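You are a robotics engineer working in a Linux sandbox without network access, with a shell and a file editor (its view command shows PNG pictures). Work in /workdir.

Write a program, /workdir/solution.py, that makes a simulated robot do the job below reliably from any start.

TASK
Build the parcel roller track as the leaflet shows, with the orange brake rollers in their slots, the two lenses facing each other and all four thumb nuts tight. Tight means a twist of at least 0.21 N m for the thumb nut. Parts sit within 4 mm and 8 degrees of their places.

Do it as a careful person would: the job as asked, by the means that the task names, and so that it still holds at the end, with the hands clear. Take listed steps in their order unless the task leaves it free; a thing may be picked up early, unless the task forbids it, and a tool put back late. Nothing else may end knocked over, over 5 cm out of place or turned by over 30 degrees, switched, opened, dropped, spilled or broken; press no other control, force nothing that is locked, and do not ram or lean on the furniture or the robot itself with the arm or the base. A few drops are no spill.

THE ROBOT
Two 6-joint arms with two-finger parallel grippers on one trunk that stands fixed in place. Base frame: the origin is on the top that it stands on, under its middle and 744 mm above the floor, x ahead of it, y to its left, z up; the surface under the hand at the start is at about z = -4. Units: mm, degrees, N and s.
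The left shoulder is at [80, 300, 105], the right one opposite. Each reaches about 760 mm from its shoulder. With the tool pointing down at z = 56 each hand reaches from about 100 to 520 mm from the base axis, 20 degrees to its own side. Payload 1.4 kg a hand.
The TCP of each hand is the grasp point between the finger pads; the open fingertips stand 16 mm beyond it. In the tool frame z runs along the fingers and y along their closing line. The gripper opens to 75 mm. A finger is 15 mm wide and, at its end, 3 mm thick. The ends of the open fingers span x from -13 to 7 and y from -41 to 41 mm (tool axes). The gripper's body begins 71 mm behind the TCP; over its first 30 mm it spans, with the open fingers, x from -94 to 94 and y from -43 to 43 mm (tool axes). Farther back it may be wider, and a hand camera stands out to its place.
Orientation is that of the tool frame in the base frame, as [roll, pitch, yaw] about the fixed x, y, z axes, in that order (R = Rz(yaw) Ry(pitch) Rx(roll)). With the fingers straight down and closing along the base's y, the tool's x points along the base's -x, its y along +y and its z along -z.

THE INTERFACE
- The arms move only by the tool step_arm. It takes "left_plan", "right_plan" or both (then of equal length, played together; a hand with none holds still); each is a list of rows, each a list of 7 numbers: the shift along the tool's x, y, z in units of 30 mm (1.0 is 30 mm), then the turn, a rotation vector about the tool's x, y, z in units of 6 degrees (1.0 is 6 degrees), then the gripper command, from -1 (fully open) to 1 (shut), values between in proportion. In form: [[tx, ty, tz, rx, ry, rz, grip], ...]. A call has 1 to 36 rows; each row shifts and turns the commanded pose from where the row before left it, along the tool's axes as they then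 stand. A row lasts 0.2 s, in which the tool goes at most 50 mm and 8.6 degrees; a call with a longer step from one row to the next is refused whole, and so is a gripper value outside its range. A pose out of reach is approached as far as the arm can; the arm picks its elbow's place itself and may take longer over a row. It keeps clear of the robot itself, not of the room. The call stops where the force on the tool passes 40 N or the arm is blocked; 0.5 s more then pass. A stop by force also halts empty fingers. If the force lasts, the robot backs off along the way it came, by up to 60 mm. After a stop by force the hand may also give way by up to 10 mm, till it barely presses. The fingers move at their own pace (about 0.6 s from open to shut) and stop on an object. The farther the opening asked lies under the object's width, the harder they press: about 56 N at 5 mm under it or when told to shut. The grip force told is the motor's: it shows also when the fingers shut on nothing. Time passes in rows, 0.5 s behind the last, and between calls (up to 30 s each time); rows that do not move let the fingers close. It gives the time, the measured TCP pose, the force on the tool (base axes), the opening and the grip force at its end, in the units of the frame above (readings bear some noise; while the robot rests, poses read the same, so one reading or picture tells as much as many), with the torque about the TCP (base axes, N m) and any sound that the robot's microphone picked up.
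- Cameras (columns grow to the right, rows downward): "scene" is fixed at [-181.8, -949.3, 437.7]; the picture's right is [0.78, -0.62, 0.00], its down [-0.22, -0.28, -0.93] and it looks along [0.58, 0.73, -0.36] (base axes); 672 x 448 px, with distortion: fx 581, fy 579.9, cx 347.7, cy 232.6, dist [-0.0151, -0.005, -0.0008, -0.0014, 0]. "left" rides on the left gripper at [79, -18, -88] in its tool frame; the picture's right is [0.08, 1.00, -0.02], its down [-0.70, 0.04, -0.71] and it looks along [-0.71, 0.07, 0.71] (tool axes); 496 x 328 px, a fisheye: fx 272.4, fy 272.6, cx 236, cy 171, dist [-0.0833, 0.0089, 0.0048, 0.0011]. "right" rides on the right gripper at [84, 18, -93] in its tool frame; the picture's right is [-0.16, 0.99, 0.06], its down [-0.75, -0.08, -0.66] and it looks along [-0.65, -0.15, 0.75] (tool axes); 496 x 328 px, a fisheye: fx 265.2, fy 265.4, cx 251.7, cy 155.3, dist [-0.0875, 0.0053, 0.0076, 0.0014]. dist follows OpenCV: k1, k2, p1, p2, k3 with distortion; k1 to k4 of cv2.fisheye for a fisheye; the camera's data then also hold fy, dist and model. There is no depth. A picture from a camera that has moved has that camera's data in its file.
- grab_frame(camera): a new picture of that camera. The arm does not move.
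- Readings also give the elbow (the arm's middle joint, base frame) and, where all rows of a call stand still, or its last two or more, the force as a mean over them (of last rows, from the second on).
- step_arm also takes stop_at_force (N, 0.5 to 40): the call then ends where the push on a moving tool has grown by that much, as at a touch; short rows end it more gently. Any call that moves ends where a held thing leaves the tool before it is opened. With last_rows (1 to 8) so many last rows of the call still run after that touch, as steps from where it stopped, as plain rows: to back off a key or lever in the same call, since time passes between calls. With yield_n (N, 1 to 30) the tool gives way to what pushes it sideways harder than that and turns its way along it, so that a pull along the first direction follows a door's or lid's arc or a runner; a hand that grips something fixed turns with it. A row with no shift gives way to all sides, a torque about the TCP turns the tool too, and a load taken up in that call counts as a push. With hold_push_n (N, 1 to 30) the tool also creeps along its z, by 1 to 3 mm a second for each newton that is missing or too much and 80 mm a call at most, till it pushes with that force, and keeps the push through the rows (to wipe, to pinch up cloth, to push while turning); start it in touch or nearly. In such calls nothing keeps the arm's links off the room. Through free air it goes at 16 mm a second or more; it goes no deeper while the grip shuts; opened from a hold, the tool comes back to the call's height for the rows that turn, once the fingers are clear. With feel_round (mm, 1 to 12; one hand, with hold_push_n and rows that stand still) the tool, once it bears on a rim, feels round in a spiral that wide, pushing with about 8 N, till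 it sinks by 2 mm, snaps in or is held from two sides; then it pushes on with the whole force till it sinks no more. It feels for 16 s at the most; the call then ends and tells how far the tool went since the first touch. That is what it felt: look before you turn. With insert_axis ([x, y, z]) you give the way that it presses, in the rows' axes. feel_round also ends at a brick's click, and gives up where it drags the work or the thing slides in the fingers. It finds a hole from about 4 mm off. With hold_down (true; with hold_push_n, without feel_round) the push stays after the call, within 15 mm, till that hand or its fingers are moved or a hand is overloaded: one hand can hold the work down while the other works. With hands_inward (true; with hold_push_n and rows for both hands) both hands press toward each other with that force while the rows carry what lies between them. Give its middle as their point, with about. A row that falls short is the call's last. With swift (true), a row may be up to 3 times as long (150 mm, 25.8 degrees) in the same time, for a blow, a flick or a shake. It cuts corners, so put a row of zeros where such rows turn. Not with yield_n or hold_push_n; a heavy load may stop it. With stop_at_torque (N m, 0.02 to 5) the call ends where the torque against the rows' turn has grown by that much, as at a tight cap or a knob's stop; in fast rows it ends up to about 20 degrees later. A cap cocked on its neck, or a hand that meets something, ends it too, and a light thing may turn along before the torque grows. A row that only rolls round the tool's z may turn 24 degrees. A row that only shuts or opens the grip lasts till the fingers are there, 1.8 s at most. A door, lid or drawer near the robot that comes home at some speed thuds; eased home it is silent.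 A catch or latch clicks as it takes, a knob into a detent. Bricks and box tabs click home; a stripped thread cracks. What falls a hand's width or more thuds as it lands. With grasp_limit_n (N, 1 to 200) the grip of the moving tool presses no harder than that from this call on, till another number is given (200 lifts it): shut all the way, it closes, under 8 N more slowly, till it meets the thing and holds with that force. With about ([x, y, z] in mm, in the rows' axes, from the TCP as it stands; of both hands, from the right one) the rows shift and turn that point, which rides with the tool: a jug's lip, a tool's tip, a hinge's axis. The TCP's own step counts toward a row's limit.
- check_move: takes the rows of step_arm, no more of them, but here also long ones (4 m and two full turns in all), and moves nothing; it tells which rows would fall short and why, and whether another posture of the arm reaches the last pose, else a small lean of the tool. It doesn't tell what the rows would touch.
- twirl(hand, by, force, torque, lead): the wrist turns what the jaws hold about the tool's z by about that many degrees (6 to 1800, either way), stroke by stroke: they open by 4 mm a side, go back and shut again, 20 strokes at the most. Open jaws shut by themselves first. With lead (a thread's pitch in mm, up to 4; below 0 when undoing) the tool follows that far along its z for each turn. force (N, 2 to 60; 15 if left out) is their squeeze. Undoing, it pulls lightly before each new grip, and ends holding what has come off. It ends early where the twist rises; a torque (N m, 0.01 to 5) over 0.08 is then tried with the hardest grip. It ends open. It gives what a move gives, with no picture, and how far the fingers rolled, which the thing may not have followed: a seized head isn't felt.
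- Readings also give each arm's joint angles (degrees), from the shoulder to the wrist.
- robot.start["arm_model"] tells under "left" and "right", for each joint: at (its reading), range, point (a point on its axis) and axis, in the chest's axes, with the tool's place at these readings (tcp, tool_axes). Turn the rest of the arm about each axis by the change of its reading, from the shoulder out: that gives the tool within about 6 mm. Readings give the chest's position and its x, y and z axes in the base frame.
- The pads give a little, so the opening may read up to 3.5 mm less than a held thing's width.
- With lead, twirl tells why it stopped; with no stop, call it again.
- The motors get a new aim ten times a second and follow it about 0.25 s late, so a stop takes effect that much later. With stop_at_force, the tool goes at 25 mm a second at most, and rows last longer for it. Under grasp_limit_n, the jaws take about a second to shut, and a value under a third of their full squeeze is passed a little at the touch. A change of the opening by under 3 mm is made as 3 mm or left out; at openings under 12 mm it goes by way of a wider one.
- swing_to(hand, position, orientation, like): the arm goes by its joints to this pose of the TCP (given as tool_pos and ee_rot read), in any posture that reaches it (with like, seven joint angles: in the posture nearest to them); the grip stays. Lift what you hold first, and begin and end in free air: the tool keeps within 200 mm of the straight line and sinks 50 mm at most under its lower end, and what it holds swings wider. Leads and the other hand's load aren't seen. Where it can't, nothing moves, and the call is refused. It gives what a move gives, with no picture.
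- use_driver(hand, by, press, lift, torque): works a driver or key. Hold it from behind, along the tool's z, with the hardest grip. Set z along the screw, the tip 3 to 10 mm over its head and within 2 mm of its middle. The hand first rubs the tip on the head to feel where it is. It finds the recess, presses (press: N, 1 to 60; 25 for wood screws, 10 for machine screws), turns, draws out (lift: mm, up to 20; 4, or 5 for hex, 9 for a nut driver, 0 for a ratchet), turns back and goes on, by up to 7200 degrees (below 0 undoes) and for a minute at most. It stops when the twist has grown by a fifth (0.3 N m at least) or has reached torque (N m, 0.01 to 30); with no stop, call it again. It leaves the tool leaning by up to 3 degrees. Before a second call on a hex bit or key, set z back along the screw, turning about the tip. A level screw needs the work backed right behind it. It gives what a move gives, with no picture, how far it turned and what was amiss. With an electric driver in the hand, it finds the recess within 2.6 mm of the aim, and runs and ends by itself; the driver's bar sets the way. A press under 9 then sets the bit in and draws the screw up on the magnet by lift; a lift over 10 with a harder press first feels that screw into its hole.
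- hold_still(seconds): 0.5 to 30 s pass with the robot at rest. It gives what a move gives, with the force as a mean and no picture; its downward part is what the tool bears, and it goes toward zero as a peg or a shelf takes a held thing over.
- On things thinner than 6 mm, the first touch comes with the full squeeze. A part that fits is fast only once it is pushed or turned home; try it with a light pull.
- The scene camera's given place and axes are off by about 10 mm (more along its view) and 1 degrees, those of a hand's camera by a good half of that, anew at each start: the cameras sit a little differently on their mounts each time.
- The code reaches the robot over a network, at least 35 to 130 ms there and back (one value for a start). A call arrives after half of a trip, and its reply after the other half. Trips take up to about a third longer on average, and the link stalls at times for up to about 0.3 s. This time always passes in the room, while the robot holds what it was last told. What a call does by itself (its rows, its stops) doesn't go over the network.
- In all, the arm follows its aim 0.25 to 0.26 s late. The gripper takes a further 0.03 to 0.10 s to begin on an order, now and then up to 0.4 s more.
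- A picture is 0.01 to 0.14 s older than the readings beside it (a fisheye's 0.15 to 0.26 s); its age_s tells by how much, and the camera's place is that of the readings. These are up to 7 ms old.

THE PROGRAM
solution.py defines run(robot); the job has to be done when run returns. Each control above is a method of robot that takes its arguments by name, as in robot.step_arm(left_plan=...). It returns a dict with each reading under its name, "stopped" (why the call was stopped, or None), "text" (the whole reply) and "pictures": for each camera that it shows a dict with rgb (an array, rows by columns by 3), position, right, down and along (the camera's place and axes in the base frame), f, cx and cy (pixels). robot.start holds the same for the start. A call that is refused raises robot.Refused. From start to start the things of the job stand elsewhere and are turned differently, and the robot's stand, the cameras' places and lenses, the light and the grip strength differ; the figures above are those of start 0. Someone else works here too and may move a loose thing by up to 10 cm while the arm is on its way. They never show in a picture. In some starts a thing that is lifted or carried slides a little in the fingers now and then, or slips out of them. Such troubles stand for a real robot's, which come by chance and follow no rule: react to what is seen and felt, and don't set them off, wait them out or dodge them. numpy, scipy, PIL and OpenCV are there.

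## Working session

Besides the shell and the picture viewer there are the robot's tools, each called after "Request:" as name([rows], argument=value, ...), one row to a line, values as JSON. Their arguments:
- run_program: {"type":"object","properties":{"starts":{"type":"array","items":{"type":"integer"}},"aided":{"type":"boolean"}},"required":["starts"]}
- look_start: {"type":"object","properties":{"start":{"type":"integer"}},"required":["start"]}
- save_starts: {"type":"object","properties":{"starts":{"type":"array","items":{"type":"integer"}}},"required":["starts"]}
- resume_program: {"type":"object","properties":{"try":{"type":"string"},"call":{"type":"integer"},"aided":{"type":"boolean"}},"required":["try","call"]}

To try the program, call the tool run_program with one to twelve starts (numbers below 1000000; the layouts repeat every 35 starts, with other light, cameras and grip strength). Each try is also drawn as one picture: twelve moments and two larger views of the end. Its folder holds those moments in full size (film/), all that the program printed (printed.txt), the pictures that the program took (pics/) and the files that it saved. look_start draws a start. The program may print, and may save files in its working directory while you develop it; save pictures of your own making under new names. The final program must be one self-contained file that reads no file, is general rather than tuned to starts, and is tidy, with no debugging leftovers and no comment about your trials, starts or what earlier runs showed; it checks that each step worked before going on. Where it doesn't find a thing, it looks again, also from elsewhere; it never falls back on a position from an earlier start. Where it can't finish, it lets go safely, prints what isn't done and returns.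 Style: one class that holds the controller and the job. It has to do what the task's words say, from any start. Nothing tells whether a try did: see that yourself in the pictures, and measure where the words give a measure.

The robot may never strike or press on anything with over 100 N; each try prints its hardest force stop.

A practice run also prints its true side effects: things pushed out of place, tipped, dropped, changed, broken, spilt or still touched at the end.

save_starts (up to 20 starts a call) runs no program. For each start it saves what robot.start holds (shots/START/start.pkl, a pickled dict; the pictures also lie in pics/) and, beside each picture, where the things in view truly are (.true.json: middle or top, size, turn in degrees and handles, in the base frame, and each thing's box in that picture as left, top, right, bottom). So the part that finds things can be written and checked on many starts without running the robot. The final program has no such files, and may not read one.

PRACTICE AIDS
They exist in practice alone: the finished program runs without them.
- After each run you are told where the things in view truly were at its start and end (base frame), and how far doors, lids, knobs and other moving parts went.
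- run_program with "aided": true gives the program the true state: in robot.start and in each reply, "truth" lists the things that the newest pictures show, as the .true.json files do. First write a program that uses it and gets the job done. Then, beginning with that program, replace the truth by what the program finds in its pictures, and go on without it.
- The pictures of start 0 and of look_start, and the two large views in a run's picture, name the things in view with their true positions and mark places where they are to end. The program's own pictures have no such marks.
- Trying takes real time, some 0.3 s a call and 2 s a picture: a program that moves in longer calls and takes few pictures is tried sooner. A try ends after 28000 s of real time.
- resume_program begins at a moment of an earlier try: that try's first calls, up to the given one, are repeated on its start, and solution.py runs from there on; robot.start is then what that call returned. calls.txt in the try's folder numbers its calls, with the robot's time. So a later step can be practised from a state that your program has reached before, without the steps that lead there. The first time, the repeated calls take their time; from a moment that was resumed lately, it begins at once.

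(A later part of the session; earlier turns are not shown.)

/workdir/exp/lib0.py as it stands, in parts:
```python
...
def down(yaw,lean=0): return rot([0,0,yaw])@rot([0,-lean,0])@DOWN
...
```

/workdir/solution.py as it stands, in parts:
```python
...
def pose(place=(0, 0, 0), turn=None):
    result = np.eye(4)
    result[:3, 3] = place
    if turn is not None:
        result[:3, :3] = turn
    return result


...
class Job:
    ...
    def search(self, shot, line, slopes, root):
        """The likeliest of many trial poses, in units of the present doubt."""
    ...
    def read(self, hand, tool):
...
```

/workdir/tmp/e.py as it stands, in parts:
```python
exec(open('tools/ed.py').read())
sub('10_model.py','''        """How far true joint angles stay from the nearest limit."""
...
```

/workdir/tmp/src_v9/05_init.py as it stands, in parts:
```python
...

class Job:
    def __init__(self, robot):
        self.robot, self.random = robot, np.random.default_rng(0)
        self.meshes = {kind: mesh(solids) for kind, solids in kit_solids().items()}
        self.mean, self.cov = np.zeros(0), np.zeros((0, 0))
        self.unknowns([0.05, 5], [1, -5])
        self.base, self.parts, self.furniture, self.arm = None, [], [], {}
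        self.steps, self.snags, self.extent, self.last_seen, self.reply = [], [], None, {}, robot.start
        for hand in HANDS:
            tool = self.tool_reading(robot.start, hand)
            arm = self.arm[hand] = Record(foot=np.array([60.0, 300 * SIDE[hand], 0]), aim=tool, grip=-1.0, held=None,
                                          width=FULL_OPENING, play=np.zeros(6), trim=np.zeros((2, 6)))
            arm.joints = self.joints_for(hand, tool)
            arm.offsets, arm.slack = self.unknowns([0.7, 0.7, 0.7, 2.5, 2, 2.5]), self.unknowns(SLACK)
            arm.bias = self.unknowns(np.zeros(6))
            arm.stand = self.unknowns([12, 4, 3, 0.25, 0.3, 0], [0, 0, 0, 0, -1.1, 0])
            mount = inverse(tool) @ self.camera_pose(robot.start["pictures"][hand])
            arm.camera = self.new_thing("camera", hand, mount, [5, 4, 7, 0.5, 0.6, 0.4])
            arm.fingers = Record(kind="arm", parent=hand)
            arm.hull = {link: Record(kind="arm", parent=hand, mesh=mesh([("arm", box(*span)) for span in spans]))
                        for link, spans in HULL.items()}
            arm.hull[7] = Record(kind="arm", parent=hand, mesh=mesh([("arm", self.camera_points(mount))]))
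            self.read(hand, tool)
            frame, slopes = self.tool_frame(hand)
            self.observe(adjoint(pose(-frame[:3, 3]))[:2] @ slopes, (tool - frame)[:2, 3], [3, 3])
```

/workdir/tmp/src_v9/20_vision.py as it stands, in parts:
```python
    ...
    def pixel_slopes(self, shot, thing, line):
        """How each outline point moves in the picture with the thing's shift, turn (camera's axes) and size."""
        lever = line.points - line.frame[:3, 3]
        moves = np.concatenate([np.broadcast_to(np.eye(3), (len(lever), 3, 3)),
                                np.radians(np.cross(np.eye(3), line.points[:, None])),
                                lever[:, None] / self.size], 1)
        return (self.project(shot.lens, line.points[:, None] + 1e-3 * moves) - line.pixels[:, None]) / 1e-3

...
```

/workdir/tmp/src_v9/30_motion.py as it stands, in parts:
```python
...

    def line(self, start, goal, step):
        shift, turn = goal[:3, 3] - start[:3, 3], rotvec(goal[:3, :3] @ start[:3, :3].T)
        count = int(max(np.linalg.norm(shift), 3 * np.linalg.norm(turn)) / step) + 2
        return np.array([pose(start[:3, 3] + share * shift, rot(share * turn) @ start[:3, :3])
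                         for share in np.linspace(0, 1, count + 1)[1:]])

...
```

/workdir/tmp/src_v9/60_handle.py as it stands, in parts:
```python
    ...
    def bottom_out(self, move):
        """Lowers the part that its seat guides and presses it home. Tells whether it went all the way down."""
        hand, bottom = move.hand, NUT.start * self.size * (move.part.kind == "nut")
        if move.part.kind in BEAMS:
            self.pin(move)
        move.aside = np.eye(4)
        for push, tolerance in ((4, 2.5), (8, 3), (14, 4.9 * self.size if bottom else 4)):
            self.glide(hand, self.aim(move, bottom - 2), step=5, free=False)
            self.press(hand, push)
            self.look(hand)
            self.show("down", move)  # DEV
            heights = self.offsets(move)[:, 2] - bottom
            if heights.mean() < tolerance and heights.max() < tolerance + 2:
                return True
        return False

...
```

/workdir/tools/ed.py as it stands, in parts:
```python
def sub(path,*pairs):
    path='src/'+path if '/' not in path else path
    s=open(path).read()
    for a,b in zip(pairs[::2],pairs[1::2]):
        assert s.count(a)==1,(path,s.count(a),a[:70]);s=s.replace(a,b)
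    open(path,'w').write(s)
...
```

```bash
cd /workdir; awk '$1>=695 && $1<=760' runs/050_start166/say.txt | cut -c1-170 | head -14; echo; awk '$1>=1112 && $1<=1160' runs/050_start612/say.txt | cut -c1-260 | head -14; echo; awk '$1>=150 && $1<=180' runs/050_start165/say.txt | cut -c1-150 | head; echo; awk '$1>=445 && $1<=480' runs/050_start611/say.txt | cut -c1-150 | head -12; grep -A8 "== rake" runs/050_start622/say.txt | cut -c1-170
```

```text
695 wrench [0.0, 0.01, 0.18] [-0.9, 0.7, -0.3] [ 0.13  0.96 -0.8   0.26  0.06  2.19]
696 wrench [0.03, 0.04, 0.11] [-0.6, 1.2, 0.9] [ 0.16  0.57 -0.41  0.06  0.31  1.51]
697 wrench [-0.05, -0.15, 0.29] [-1.8, 1.4, 0.2] [ 0.14  0.87 -0.7   0.2   0.34  2.2 ]
698 wrench [-0.05, -0.24, 0.5] [-1.7, 0.8, 1.2] [ 0.15  0.69 -0.56 -0.03  0.36  2.77]
699 wrench [-0.23, -0.29, 0.55] [-1.7, 2.3, 0.2] [ 0.17  0.75 -0.61 -0.03  0.42  3.08]
702   nut 0.73 1.01 [ 29.64 -39.25   0.     0.     0.     3.21]
703 == nut left 2.4 [ 0.1   0.   -0.99] [-0.94  0.   19.1 ] [469.03 443.95] to [-156.   69.] True t 1288.5
709 TROUBLE the nut isn't where it should be
720 find [('nut', 0.52), ('nut', 0.12)]
720 == nut left 2.29 [ 0.1   0.   -0.99] [-0.94  0.   19.1 ] [447.78 394.17] to [-156.   69.] True t 1321.6
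727 at grip 0.78 [ 1.07  0.24  0.77  0.11 -0.16  0.16]
728 width 23.0 25.37
730 held 0.87 [ 1.02  0.17 -0.14  0.1   0.17 -0.  ]
733 hover [-1.2 -3.5 39.9 -1.3 -3.6 40.2] sd 0.7 sh [0.76 0.45] [ 1.3  0.2 -0.3  0.1 -0.  -0. ] [ 0.4 -0.1  0. ] [0.0, 0.1, 0.0]

1114 EXTRA step_arm {'stopped': 'stopped in row 24 (right hand): the torque grew by the amount asked; the commanded pose is now the measured one'}
1115 stroke True 2700.0 [ -0.27   2.54   0.67  -0.42  -0.31 -65.84] 27.4
1120   nut 0.79 1.25 [ 20.96 -13.1    0.     0.     0.     0.81]
1122 wrench [-0.07, 0.02, 0.36] [-0.5, -0.9, 0.2] [ 0.03  0.21 -0.41 -0.03 -0.07  2.32]
1123 wrench [-0.3, 0.27, 0.4] [0.1, -0.8, 0.5] [ 0.06  0.36 -0.66  0.08 -0.19  2.95]
1124 wrench [-0.42, 0.32, 0.4] [-0.7, -0.9, 0.4] [ 0.09  0.53 -0.99  0.26 -0.22  3.28]
1125 wrench [-0.33, 0.27, 0.46] [-0.7, -0.5, -0.8] [ 0.11  0.7  -1.24  0.37 -0.24  3.6 ]
1126 wrench [-0.28, 0.24, 0.51] [-1.0, -1.6, 0.9] [ 0.14  0.75 -1.21  0.16 -0.2   3.85]
1129   nut 0.72 1.11 [ 21.24 -12.95   0.     0.     0.     0.84]
1130 == reflector left 13.32 [-0.   -0.5  -0.87] [ 0.    3.5  44.88] [588.92 455.61] to [-185.   69.] True t 2437.0
1133 EXTRA step_arm {'left hand out of reach, approached as far as the arm can': "row 20 (row 20: the arm can't take that pose from this posture; short by 8.0 mm and 1.0 degrees)"}
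1134 TROUBLE the left arm was stopped on its way
1135 == reflector left 5.65 [-0.67  0.   -0.74] [ 4.68  0.   44.02] [588.92 455.61] to [413.75 499.02] False t 2452.5
1142 at grip 0.87 [-0.25 -0.67  0.25  0.02 -0.13 -0.04]

152 sunk48 [-0.2  0.3 46.7  0.4  0.3 47.7] sd 0.5 sh [0.8  0.53] [ 0.5  0.2 -0.1  0.3 -0.6  0.1] [ 0.1 -0.2  0. ] [0.7, -0.7, -1.1]
155 down [-0.3  0.1  0.9  0.2  0.1  1.3] sd 0.5 sh [0.83 0.85] [ 0.8  0.1 -0.1  0.3 -0.8  0.1] [-0.1 -0.3  0.1] [-0.4, 0.4, 0.4]
158 after 0 0.76 [0.01 0.21 0.37 0.25 0.03 0.09] base [-42.44   6.15   0.     0.     0.    -2.43]
158 == rail right 4.8 [ 0.21  0.   -0.98] [-0.83  0.   19.73] [ 474.84 -282.62] to [ 0. 69.] True t 297.3
165 TROUBLE the rail isn't where it should be
176 find [('rail', 0.39), ('fallen rail', 0.1)]
176 == rail right 7.84 [ 0.1   0.   -0.99] [-33.89   0.    19.78] [ 444.38 -211.5 ] to [ 0. 69.] True t 330.9

446 down [0.5 0.2 0.4 0.4 0.7 0.7] sd 0.6 sh [0.73 0.62] [ 0.9 -0.2 -0.7 -0.2 -0.   0. ] [ 0.2 -0.1  0. ] [-0.4, -0.2, -0.6]
446 axial 0.46
449 after 0 0.83 [ 1.14  0.1   0.6   0.11 -0.17  0.15] base [ 43.03 -11.88   0.     0.     0.     2.07]
449 == bar left 2.47 [ 0.1   0.   -0.99] [-1.05  0.   23.58] [421.34 263.2 ] to [ 0. 69.] True t 829.0
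456 at grip 0.84 [-0.38  0.78 -0.38 -0.02  0.17  0.12]
457 width 18.4 18.88
459 held 0.92 [ 0.06  0.37 -0.85  0.78 -0.3   0.37]
460 EXTRA step_arm {'stopped': 'stopped in row 7 (left hand): the held thing left the tool; the commanded pose is now the measured one'}
461 TROUBLE the bar isn't where it should be
470 find [('bar', 0.37), ('bar', 0.23)]
470 == bar left 3.03 [ 0.1   0.   -0.99] [-1.05  0.   23.58] [440.74 194.82] to [ 0. 69.] True t 867.5
478 at grip 0.87 [-0.03  0.07 -0.29 -0.09 -0.22  0.09]
1128 == rake right [-36. 113. -98.] inf [ 128.19 -250.36] 2125.7
1138 at grip 0.63 [ 0.15  0.31  0.56  0.52 -0.65  0.02]
1139 width 25.1 27.19
1141 held 0.57 [ 0.39 -0.04 -0.24 -0.01 -0.27  0.07]
1151 == nut left 3.5 [-0.21  0.   -0.98] [ 1.87  0.   19.68] [ 230.78 -156.96] to [-156.  -69.] True t 2188.0
1161 at grip 0.61 [-0.23  0.92 -0.35  0.3   0.01 -0.05]
1162 width 26.3 27.2
1164 held 0.7 [ 0.29 -0.17  0.95 -0.26 -0.28 -0.01]
1167 hover [-4.4 -2.5 44.2 -4.3 -2.4 44.6] sd 0.7 sh [0.71 0.47] [ 0.2 -0.1  0.8 -0.2  0.3 -0. ] [0.1 0.3 0. ] [-0.9, -0.1, -0.2]
```

```bash
cd /workdir; python3 - <<'E'
exec(open('tools/ed.py').read())
sub('src/60_handle.py',
'''Tells whether it went all the way down."""
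''','''Tells whether it went all the way down.

        A bar is kept outward within its play on the studs, to pass the ends of the rollers' barrels.
        """
''',
'''        move.aside = np.eye(4)
        for push''','''        move.aside = pose([0, 2.5 * np.sign(move.seat.local[1, 3]) * (move.part.kind == "bar"), 0])
        for push''')
E
python3 build.py final; wc solution.py; cat > exp/lint.py <<'E'
import ast,collections,re,builtins
s=open('solution.py').read();t=ast.parse(s)
loads=collections.Counter(n.id for n in ast.walk(t) if isinstance(n,ast.Name) and isinstance(n.ctx,ast.Load))
attrs=collections.Counter(n.attr for n in ast.walk(t) if isinstance(n,ast.Attribute) and isinstance(n.ctx,ast.Load))
for n in t.body:
    if isinstance(n,(ast.Import,ast.ImportFrom)): [print('import',a.name) for a in n.names if not loads[a.asname or a.name]]
    if isinstance(n,ast.Assign): [print('global',x.id) for x in ast.walk(n.targets[0]) if isinstance(x,ast.Name) and not loads[x.id]]
    if isinstance(n,ast.FunctionDef) and not loads[n.name]: print('function',n.name)
job=[n for n in t.body if isinstance(n,ast.ClassDef) and n.name=='Job'][0]
names={f.name for f in job.body if isinstance(f,ast.FunctionDef)}
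print('methods unused',[n for n in names if not attrs[n]])
stored={n.attr for n in ast.walk(t) if isinstance(n,ast.Attribute) and isinstance(n.ctx,ast.Store)}|{k.arg for n in ast.walk(t) if isinstance(n,ast.Call) and getattr(n.func,'id','')=='Record' for k in n.keywords}
print('fields unused',[a for a in stored if a and not attrs[a]])
print('self undefined',{n.attr for n in ast.walk(job) if isinstance(n,ast.Attribute) and getattr(n.value,'id','')=='self'}-names-stored)
for f in ast.walk(t):
    if isinstance(f,ast.FunctionDef):
        L={n.id for n in ast.walk(f) if isinstance(n,ast.Name) and isinstance(n.ctx,ast.Load)}
        u=({n.id for n in ast.walk(f) if isinstance(n,ast.Name) and isinstance(n.ctx,ast.Store)}|{a.arg for a in f.args.args})-L-{'_'}
        if u: print(f.name,'unused',u)
print('longest',max(map(len,s.splitlines())),'doc',ast.get_docstring(job))
for i,l in enumerate(s.splitlines(),1):
    if re.search(r'DEV|\bsay\(|print\(|open\(|pickle|truth|\bstart \d|\brun \d|earlier run|TODO',l): print(i,l.strip()[:120])
E
python3 exp/lint.py
```

```text
  2016  13525 115399 solution.py
methods unused ['__init__']
fields unused []
self undefined set()
pixel_slopes unused {'thing'}
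line unused {'self'}
longest 136 doc None
1998 print("Mishap:", trouble)
2008 print("Not done: " + ", ".join(undone) if undone else "The track is built.")
```

```bash
cd /workdir; sed -n 1,57p src/20_vision.py; sed -n 81,309p src/20_vision.py | grep -v "# DEV"
```

```text
    # ---- Pictures

    @staticmethod
    def camera_pose(picture):
        axes = np.column_stack([picture["right"], picture["down"], picture["along"]])
        return pose(picture["position"], Rotation.from_matrix(axes).as_matrix())

    @staticmethod
    def lens_of(picture):
        angles = np.linspace(0, np.pi, 1000)
        powers = np.minimum(angles, 1.4)[:, None] ** np.array([2, 4, 6, 8])
        return Record(angles=angles, radii=angles * (1 + powers @ np.asarray(picture["dist"])[:4]),
                      focal=np.array([picture["f"], picture["fy"]]), centre=np.array([picture["cx"], picture["cy"]]))

    @staticmethod
    def project(lens, points):
        """Pixels of points given in the camera's frame."""
        off_axis = np.hypot(points[..., 0], points[..., 1]) + 1e-9
        radius = np.interp(np.arctan2(off_axis, points[..., 2]), lens.angles, lens.radii)
        return lens.centre + lens.focal * points[..., :2] * (radius / off_axis)[..., None]

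    @staticmethod
    def rays(lens, pixels):
        flat = (pixels - lens.centre) / lens.focal
        angle = np.interp(np.linalg.norm(flat, axis=-1), lens.radii, lens.angles)[..., None]
        return np.concatenate([unit(flat) * np.sin(angle), np.cos(angle)], -1)

    @staticmethod
    def sample(shot, layer, pixels):
        return cv2.remap(np.asarray(shot.layers[layer], np.float32), pixels.astype(np.float32), None, cv2.INTER_LINEAR)

    def develop(self, hand, picture):
        """Balances a picture's colours and maps how well each pixel fits each of the kit's colours."""
        raw = picture["rgb"].astype(np.float32)
        lens = self.lens_of(picture)
        rows, columns = np.indices(raw.shape[:2])
        radius = np.hypot(columns - lens.centre[0], rows - lens.centre[1]).astype(int)
        ring = np.bincount(radius.ravel(), raw.mean(2).ravel()) / np.maximum(np.bincount(radius.ravel()), 1)
        valid = radius < np.flatnonzero(ring > 14).max() - 3
        valid[[0, -1]] = valid[:, [0, -1]] = False
        some = cv2.blur(raw, (3, 3))[valid][::23] + 1
        cast = np.median(some / some.mean(1, keepdims=True), 0)
        rgb = raw * (80 / cast / max(np.median(some.mean(1)), 25)).astype(np.float32)
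        soft = cv2.GaussianBlur(rgb, (0, 0), 0.8)
        hue, saturation, value = cv2.split(cv2.cvtColor(soft, cv2.COLOR_RGB2HSV))
        chroma = saturation * value
        purity = chroma / (value + 12)
        vivid, tinted = np.clip((purity - 0.2) / 0.16, 0, 1), np.clip((purity - 0.08) / 0.1, 0, 1)
        light = np.log(soft.mean(2) + 10)
        relief = np.clip(light - cv2.medianBlur((36 * light).astype(np.uint8), 71) / np.float32(36), -0.7, 0.7) * (1 - vivid)
        layers = dict(rgb=rgb, valid=valid, vivid=vivid, light=light, chroma=chroma, bright=relief, dark=-relief)
        for tone, (middle, width) in HUES.items():
            fit = np.clip(2.5 - 2.5 * np.abs(wrap(hue - middle)) / width, 0, 1)
            layers[tone] = vivid * fit * np.minimum(chroma / 70, 1)
            layers[tone, "tint"] = fit * (0.7 * tinted + 0.3 * vivid)
        return Record(hand=hand, lens=lens, shape=valid.shape, layers=layers, stance=self.stance())
    def cast(self, stage, rays):
        """What each ray from the camera meets first: its distance, the thing, the face and the face's tone and normal."""
        hits = Record(depth=np.full(len(rays), np.inf), thing=np.full(len(rays), -1), face=np.zeros(len(rays), int),
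                      tone=np.full(len(rays), TONES.index("bench")), normal=np.zeros((len(rays), 3)))
        for number, (thing, frame) in enumerate(stage):
            shape, scale = thing.mesh, self.scale_of(thing)
            eye, local = -frame[:3, 3] @ frame[:3, :3] / scale, rays @ frame[:3, :3] + 1e-9
            low, high = (shape.low - eye) / local, (shape.high - eye) / local
            near = np.flatnonzero(np.maximum(np.minimum(low, high).max(1), 0) < np.maximum(low, high).min(1))
            if not len(near):
                continue
            rate = local[near] @ shape.planes[:, :3].T + 1e-12
            reach = -(shape.planes[:, :3] @ eye + shape.planes[:, 3]) / rate
            entries = np.where(rate < 0, reach, -np.inf)
            entry = np.maximum.reduceat(entries, shape.starts, axis=1)
            leave = np.minimum.reduceat(np.where(rate > 0, reach, np.inf), shape.starts, axis=1)
            entry = np.where((entry < leave) & (entry > 0), entry, np.inf)
            depth, solid = entry.min(1), entry.argmin(1)
            first = depth * scale < hits.depth[near]
            face, near = np.where(shape.owners == solid[:, None], entries, -np.inf).argmax(1)[first], near[first]
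            hits.depth[near], hits.thing[near], hits.face[near] = depth[first] * scale, number, face
            hits.tone[near], hits.normal[near] = shape.tones[face], shape.planes[face, :3] @ frame[:3, :3].T
        return hits

    def outline(self, shot, thing, stage):
        """Points on the edges of a thing that should show in a picture, with what should lie on either side."""
        number = [other is thing for other, _ in stage].index(True)
        frame, shape, scale, lens = stage[number][1], thing.mesh, self.scale_of(thing), shot.lens
        eye = -frame[:3, 3] @ frame[:3, :3] / scale
        heights = shape.planes[:, :3] @ eye + shape.planes[:, 3]
        facing = heights[shape.edges[:, 2:]] > 0
        chosen = (facing[:, 0] != facing[:, 1]) | (facing.all(1) & shape.sharp)
        edges, crease = shape.edges[chosen], facing.all(1)[chosen]
        start, end = (apply(frame, shape.corners[edges[:, k]] * scale) for k in (0, 1))
        arcs = 2 * np.arcsin(np.linalg.norm(unit(start) - unit(end), axis=1) / 2) + 1e-9
        total = np.cumsum(arcs) * lens.focal[0]
        marks = np.arange(1, total[-1], np.clip(total[-1] / 350, 2.5, 5))
        which = np.searchsorted(total, marks)
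        rest = (total[which] - marks) / lens.focal[0]
        pulls = np.sin([rest, arcs[which] - rest]) / np.linalg.norm([start[which], end[which]], axis=2)
        points = end[which] + (start - end)[which] * (pulls[0] / pulls.sum(0))[:, None]
        pixels = self.project(lens, points)
        shown = np.flatnonzero(self.sample(shot, "valid", pixels[None])[0] > 0.99) if len(pixels) else []
        if len(shown) < 8:
            return None
        which, points, pixels = which[shown], points[shown], pixels[shown]
        along = unit(self.project(lens, points + 0.1 * unit(end - start)[which]) - pixels)
        normals = along[:, ::-1] * (1, -1)
        count, depth = len(points), np.linalg.norm(points, axis=1)
        hits = self.cast(stage, np.vstack([self.rays(lens, pixels - 1.8 * normals), self.rays(lens, pixels + 1.8 * normals),
                                           unit(points)]))
        depths, tones, faces = (array.reshape(3, count) for array in (hits.depth, hits.tone, hits.face))
        own = hits.thing.reshape(3, count) == number
        own &= shape.owners[np.where(own, faces, 0)] == shape.owners[edges[which, 2]]
        up = self.where(self.arm[shot.hand].camera)[2, :3]
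        surface = np.where((hits.thing < 0)[:, None], up, hits.normal).reshape(3, count, 3)
        folded = (tones[0] == tones[1]) & ((surface[0] * surface[1]).sum(1) < CREASE)
        keep = (depths[2] > depth - 0.8) & (own | (depths > 0.95 * depth - 3))[:2].all(0) & own[:2].any(0)
        keep &= np.where(crease[which], folded & own[:2].all(0), (tones[0] != tones[1]) | folded)
        keep &= (tones[:2] != TONES.index("arm")).all(0)
        slants = heights[edges[which, 2:]] * scale / depth[:, None]  # at a grazing angle paint mirrors and loses its colour
        painted = shape.sharp[chosen][which] & (shape.tones[edges[which, 2]] < len(HUES))
        keep &= ~(painted & ((slants > 0.025) & (slants < 0.2)).any(1))
        if keep.sum() < 8:
            return None
        shade = np.log(np.array([SHADES[tone] for tone in TONES])[tones] * (0.7 + 0.3 * surface @ up))
        flip = ~own[0]
        sign = np.where(flip, -1, 1)
        return Record(frame=frame, points=points[keep], pixels=pixels[keep], normals=(normals * sign[:, None])[keep],
                      inner=np.where(flip, tones[1], tones[0])[keep], outer=np.where(flip, tones[0], tones[1])[keep],
                      contrast=((shade[0] - shade[1]) * sign)[keep], edges=edges[which][keep])

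    def edge_scores(self, shot, line, pixels, gap):
        """How much the picture looks like the expected edges (rows) at trial places (columns), from 0 to 1."""
        inside, outside = pixels - gap * line.normals[:, None], pixels + gap * line.normals[:, None]
        step = self.sample(shot, "light", inside) - self.sample(shot, "light", outside)
        trust = np.clip(line.contrast / 0.6, -1, 1)[:, None]
        step = np.maximum(step * np.minimum(1, 1 + trust), -step * np.minimum(1, 1 - trust))
        scores = np.maximum(step ** 2 / (step ** 2 + 0.02), 0.7 * self.sample(shot, "vivid", outside))
        scores *= 1 - self.sample(shot, "vivid", inside)
        for tone, name in enumerate(HUES):
            rows = np.flatnonzero(line.inner == tone)
            if len(rows):
                within, beyond = (self.sample(shot, (name, "tint"), at[rows]) for at in (inside, outside))
                strong, weak = (self.sample(shot, "chroma", at[rows]) for at in (inside, outside))
                change = step[rows] ** 2 + (0.4 * np.log((strong + 8) / (weak + 8))) ** 2
                fold = within * beyond * change / (change + 0.02)
                beyond *= np.clip(3 * weak / (strong + 1) - 1.3, 0, 1)
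                scores[rows] = np.where((line.outer[rows] == tone)[:, None], fold, within * (1 - beyond))
        return scores * (self.sample(shot, "valid", outside) > 0.99)

    def pixel_slopes(self, shot, thing, line):
        """How each outline point moves in the picture with the thing's shift, turn (camera's axes) and size."""
        lever = line.points - line.frame[:3, 3]
        moves = np.concatenate([np.broadcast_to(np.eye(3), (len(lever), 3, 3)),
                                np.radians(np.cross(np.eye(3), line.points[:, None])),
                                lever[:, None] / self.size], 1)
        return (self.project(shot.lens, line.points[:, None] + 1e-3 * moves) - line.pixels[:, None]) / 1e-3

    def seen_slopes(self, shot, thing):
        """How the thing's shift, turn and size as the camera sees them follow from the unknowns."""
        arm = self.arm[shot.hand]
        (camera, camera_slopes), (frame, slopes) = self.frame(arm.camera), self.frame(thing)
        slopes[:, arm.bias] = adjoint(frame) * (thing is arm.held)
        return np.vstack([adjoint(inverse(camera)) @ (slopes - camera_slopes), np.eye(1, len(self.mean))])

    def search(self, shot, line, slopes, root):
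        """The likeliest of many trial poses, in units of the present doubt."""
        rows = np.unique(np.linspace(0, len(slopes) - 1, 130).astype(int))
        few = Record(**{name: getattr(line, name)[rows] for name in ("pixels", "normals", "inner", "outer", "contrast")})
        moves = np.einsum("nkc,kj->njc", slopes[rows], root)
        across = np.einsum("njc,nc->nj", moves, few.normals)
        spreads, ways = np.linalg.eigh(across.T @ across / len(rows))
        spreads = np.sqrt(np.maximum(spreads, 1e-9))
        trials = self.random.normal(size=(int(np.clip(150 * spreads[-1], 200, 1500)), 7)) * np.minimum(spreads, 1.3) @ ways.T
        trials[0] = 0
        for gap in np.clip(spreads[-1] * np.array([0.5, 0.3, 0.15, 0]), 2, 5):
            scores = self.edge_scores(shot, few, few.pixels[:, None] + trials @ moves, gap).mean(0)
            best = trials[np.argsort(0.004 * (trials ** 2).sum(1) - scores)[:15]]
            jitter = self.random.normal(size=(240, 7)) * np.minimum(0.4 * gap / spreads, 0.4) @ ways.T
            trials = np.vstack([best, np.repeat(best, 16, 0) + jitter])
        return best[0]

    def edges_near(self, shot, line):
        """The picture's edges across each outline point: their offsets in pixels and how well they fit."""
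        offsets = np.arange(-6, 6.1, 0.5)
        places = line.pixels[:, None] + offsets[:, None] * line.normals[:, None]
        along = line.normals[:, None, ::-1] * (1, -1)
        profile = sum(self.sample(shot, "rgb", places + shift * along) for shift in (-1, 0, 1)) / 3
        slope = np.linalg.norm(profile[:, 4:] + profile[:, 3:-1] - profile[:, 1:-3] - profile[:, :-4], axis=2)
        before, here, after = slope[:, :-2], slope[:, 1:-1], slope[:, 2:]
        peak = (here > before) & (here >= after)
        found = offsets[3:-3] + 0.25 * peak * (after - before) / np.maximum(2 * here - before - after, 1e-6)
        strongest = cv2.dilate(here, np.ones((1, 11), np.uint8)) + 1e-6
        return found, self.edge_scores(shot, line, places[:, 3:-3], 2.0) * peak * (here / strongest) ** 2

    def match(self, shot, thing, need=0.3):
        """Fits one thing to a picture and updates the estimate. Returns the share of its outline that was found."""
        before = self.mean.copy()
        line = self.outline(shot, thing, self.stage(shot))
        if line is None:
            return None
        seen = self.seen_slopes(shot, thing)
        values, ways = np.linalg.eigh(seen @ self.cov @ seen.T)
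        values = np.sqrt(np.maximum(values, 1e-12))
        root, gain = ways * values, self.cov @ seen.T @ (ways / values)
        slopes = self.pixel_slopes(shot, thing, line)
        guess, moved = np.zeros(10), 0.0
        if np.linalg.norm(np.einsum("nkc,nc->nk", slopes, line.normals) @ root, axis=1).mean() > 1.2:
            guess[:7], moved = self.search(shot, line, slopes, root), np.inf
        for _ in range(3):
            if moved:
                self.mean = before + gain @ guess[:7]
                line = self.outline(shot, thing, self.stage(shot))
                if line is None:
                    self.mean = before
                    return None
                slopes = self.pixel_slopes(shot, thing, line)
            # The last three columns stand for blur that fattens or shifts the whole outline.
            rim = (line.inner != line.outer) * np.sign(line.contrast)
            design = np.column_stack([np.einsum("nkc,nc->nk", slopes, line.normals) @ root, 0.3 * rim, 0.15 * line.normals])
            found, fits = self.edges_near(shot, line)
            start = design[:, :7] @ guess[:7]
            found = found + start[:, None]
            noise = 0.6 ** 2 * max(1, len(found) / 70)
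            for width in (2.5, 1.8, 1.3, 1.0, 0.8, 0.7, 0.7):
                votes = fits * np.exp(-0.5 * ((found - (design @ guess)[:, None]) / width) ** 2)
                support = votes.sum(1)
                weights = support ** 2 / (support ** 2 + 0.1) / noise
                information = design.T @ (design * weights[:, None]) + np.eye(10)
                guess = np.linalg.solve(information, design.T @ (weights * (votes * found).sum(1) / (support + 1e-9)))
            moved = np.abs(design[:, :7] @ guess[:7] - start).mean()
            if moved < 1.0:
                break
        share, thing.points = float(np.minimum(support * 1.5, 1).mean()), len(support)
        if share < need or guess[:7] @ guess[:7] > 45:
            self.mean = before
            return 0.0
        self.mean = before + gain @ guess[:7]
        self.cov = self.cov - gain @ (np.eye(7) - np.linalg.inv(information)[:7, :7]) @ gain.T
        self.cov = (self.cov + self.cov.T) / 2
        if thing.kind in BLOCKS and share > 0.5:
            self.weigh_sides(shot, thing)
        return share

    def weigh_sides(self, shot, block):
        """Gathers evidence on which side of the sensor or the reflector bears the lens: there it lacks the body's colour."""
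        stage, frame = self.stage(shot), inverse(self.where(self.arm[shot.hand].camera)) @ self.where(block)
        for side in range(4):
            face = frame @ pose(turn=rot([0, 0, 90 * side]))
            points = apply(face, self.size * box([12], (-2.5, 2.5), (KIT.lens_z - 2, KIT.lens_z + 2, 14, 20)))
            pixels, depths = self.project(shot.lens, points)[None], np.linalg.norm(points, axis=1)
            breadth = -unit(points[0]) @ face[:3, 0] * 2 * KIT.lens_r * shot.lens.focal[0] / depths[0]
            if self.sample(shot, "valid", pixels).min() > 0.99 and (self.cast(stage, unit(points)).depth > depths - 4).all():
                lens, body = self.sample(shot, "chroma", pixels).reshape(2, 2, 2).mean((0, 2))
                block.sides[side] += np.clip(breadth / 5 - 0.8, 0, 2) * np.clip(2.6 - 4 * lens / (body + 1), -1, 1)

    def snap(self, hand):
        picture = self.robot.grab_frame(camera=hand)["pictures"][hand]
        self.read(hand, self.camera_pose(picture) @ inverse(self.arm[hand].camera.local))
        return self.develop(hand, picture)

    def rematch(self, shot, thing, amounts):
        """Fits a thing as if it had moved by each of some amounts. The farther off, the better it has to fit to be believed."""
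        start, trials = (self.mean, self.cov), []
        corners = np.clip(box(*zip(thing.mesh.low, thing.mesh.high)), -50, 50)
        before = apply(self.where(thing), corners)
        for number, amount in enumerate(amounts):
            self.mean, self.cov = (array.copy() for array in start)
            self.doubt(thing, amount)
            share = self.match(shot, thing, need=0.4 if number else 0.3)
            moved = np.linalg.norm(apply(self.where(thing), corners) - before, axis=1).max()
            trials.append(((share or 0) - (number > 0) * min(0.07 + 0.012 * moved, 0.2), share, self.mean, self.cov))
            if share is None or share > 0.85:
                break
        _, share, self.mean, self.cov = max(trials, key=lambda trial: trial[0])
        return share

    def look(self, hand, focus=None):
        """Takes a picture and fits all that is near to it. The hand's load and a part in focus may have moved a little."""
        shot = self.snap(hand)
        eye = self.where(self.arm[hand].camera)[:3, 3]
        for thing in sorted(self.parts, key=lambda thing: CLEAREST_FIRST.index(thing.kind)):
            if thing.parent == hand or thing is focus:
                thing.share = self.rematch(shot, thing, (0.25 * (thing.parent == hand), 2.5, 6))
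            else:
                thing.share = self.match(shot, thing) if np.linalg.norm(self.where(thing)[:3, 3] - eye) < 450 else None
        return shot
```

```bash
cd /workdir; python3 - <<'E'
exec(open('tools/ed.py').read())
s=open('src/20_vision.py').read().replace('pixel_slopes(self, shot, thing, line)','pixel_slopes(self, shot, line)').replace('pixel_slopes(shot, thing, line)','pixel_slopes(shot, line)').replace("moves in the picture with the thing's shift","moves in the picture with its thing's shift");open('src/20_vision.py','w').write(s)
sub('src/30_motion.py','''    def line(self, start, goal, step):''','''    @staticmethod
    def line(start, goal, step):''')
sub('src/05_init.py','''class Job:
''','''class Job:
    """The controller of both arms and the job that they do."""

''')
E
python3 build.py final; python3 exp/lint.py; python3 -c "import solution"; rm -rf __pycache__ tmp/src_v10; cp -r src tmp/src_v10; cp solution.py tmp/final_v10.py
```

```text
methods unused ['__init__']
fields unused []
self undefined set()
longest 136 doc The controller of both arms and the job that they do.
2001 print("Mishap:", trouble)
2011 print("Not done: " + ", ".join(undone) if undone else "The track is built.")
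```

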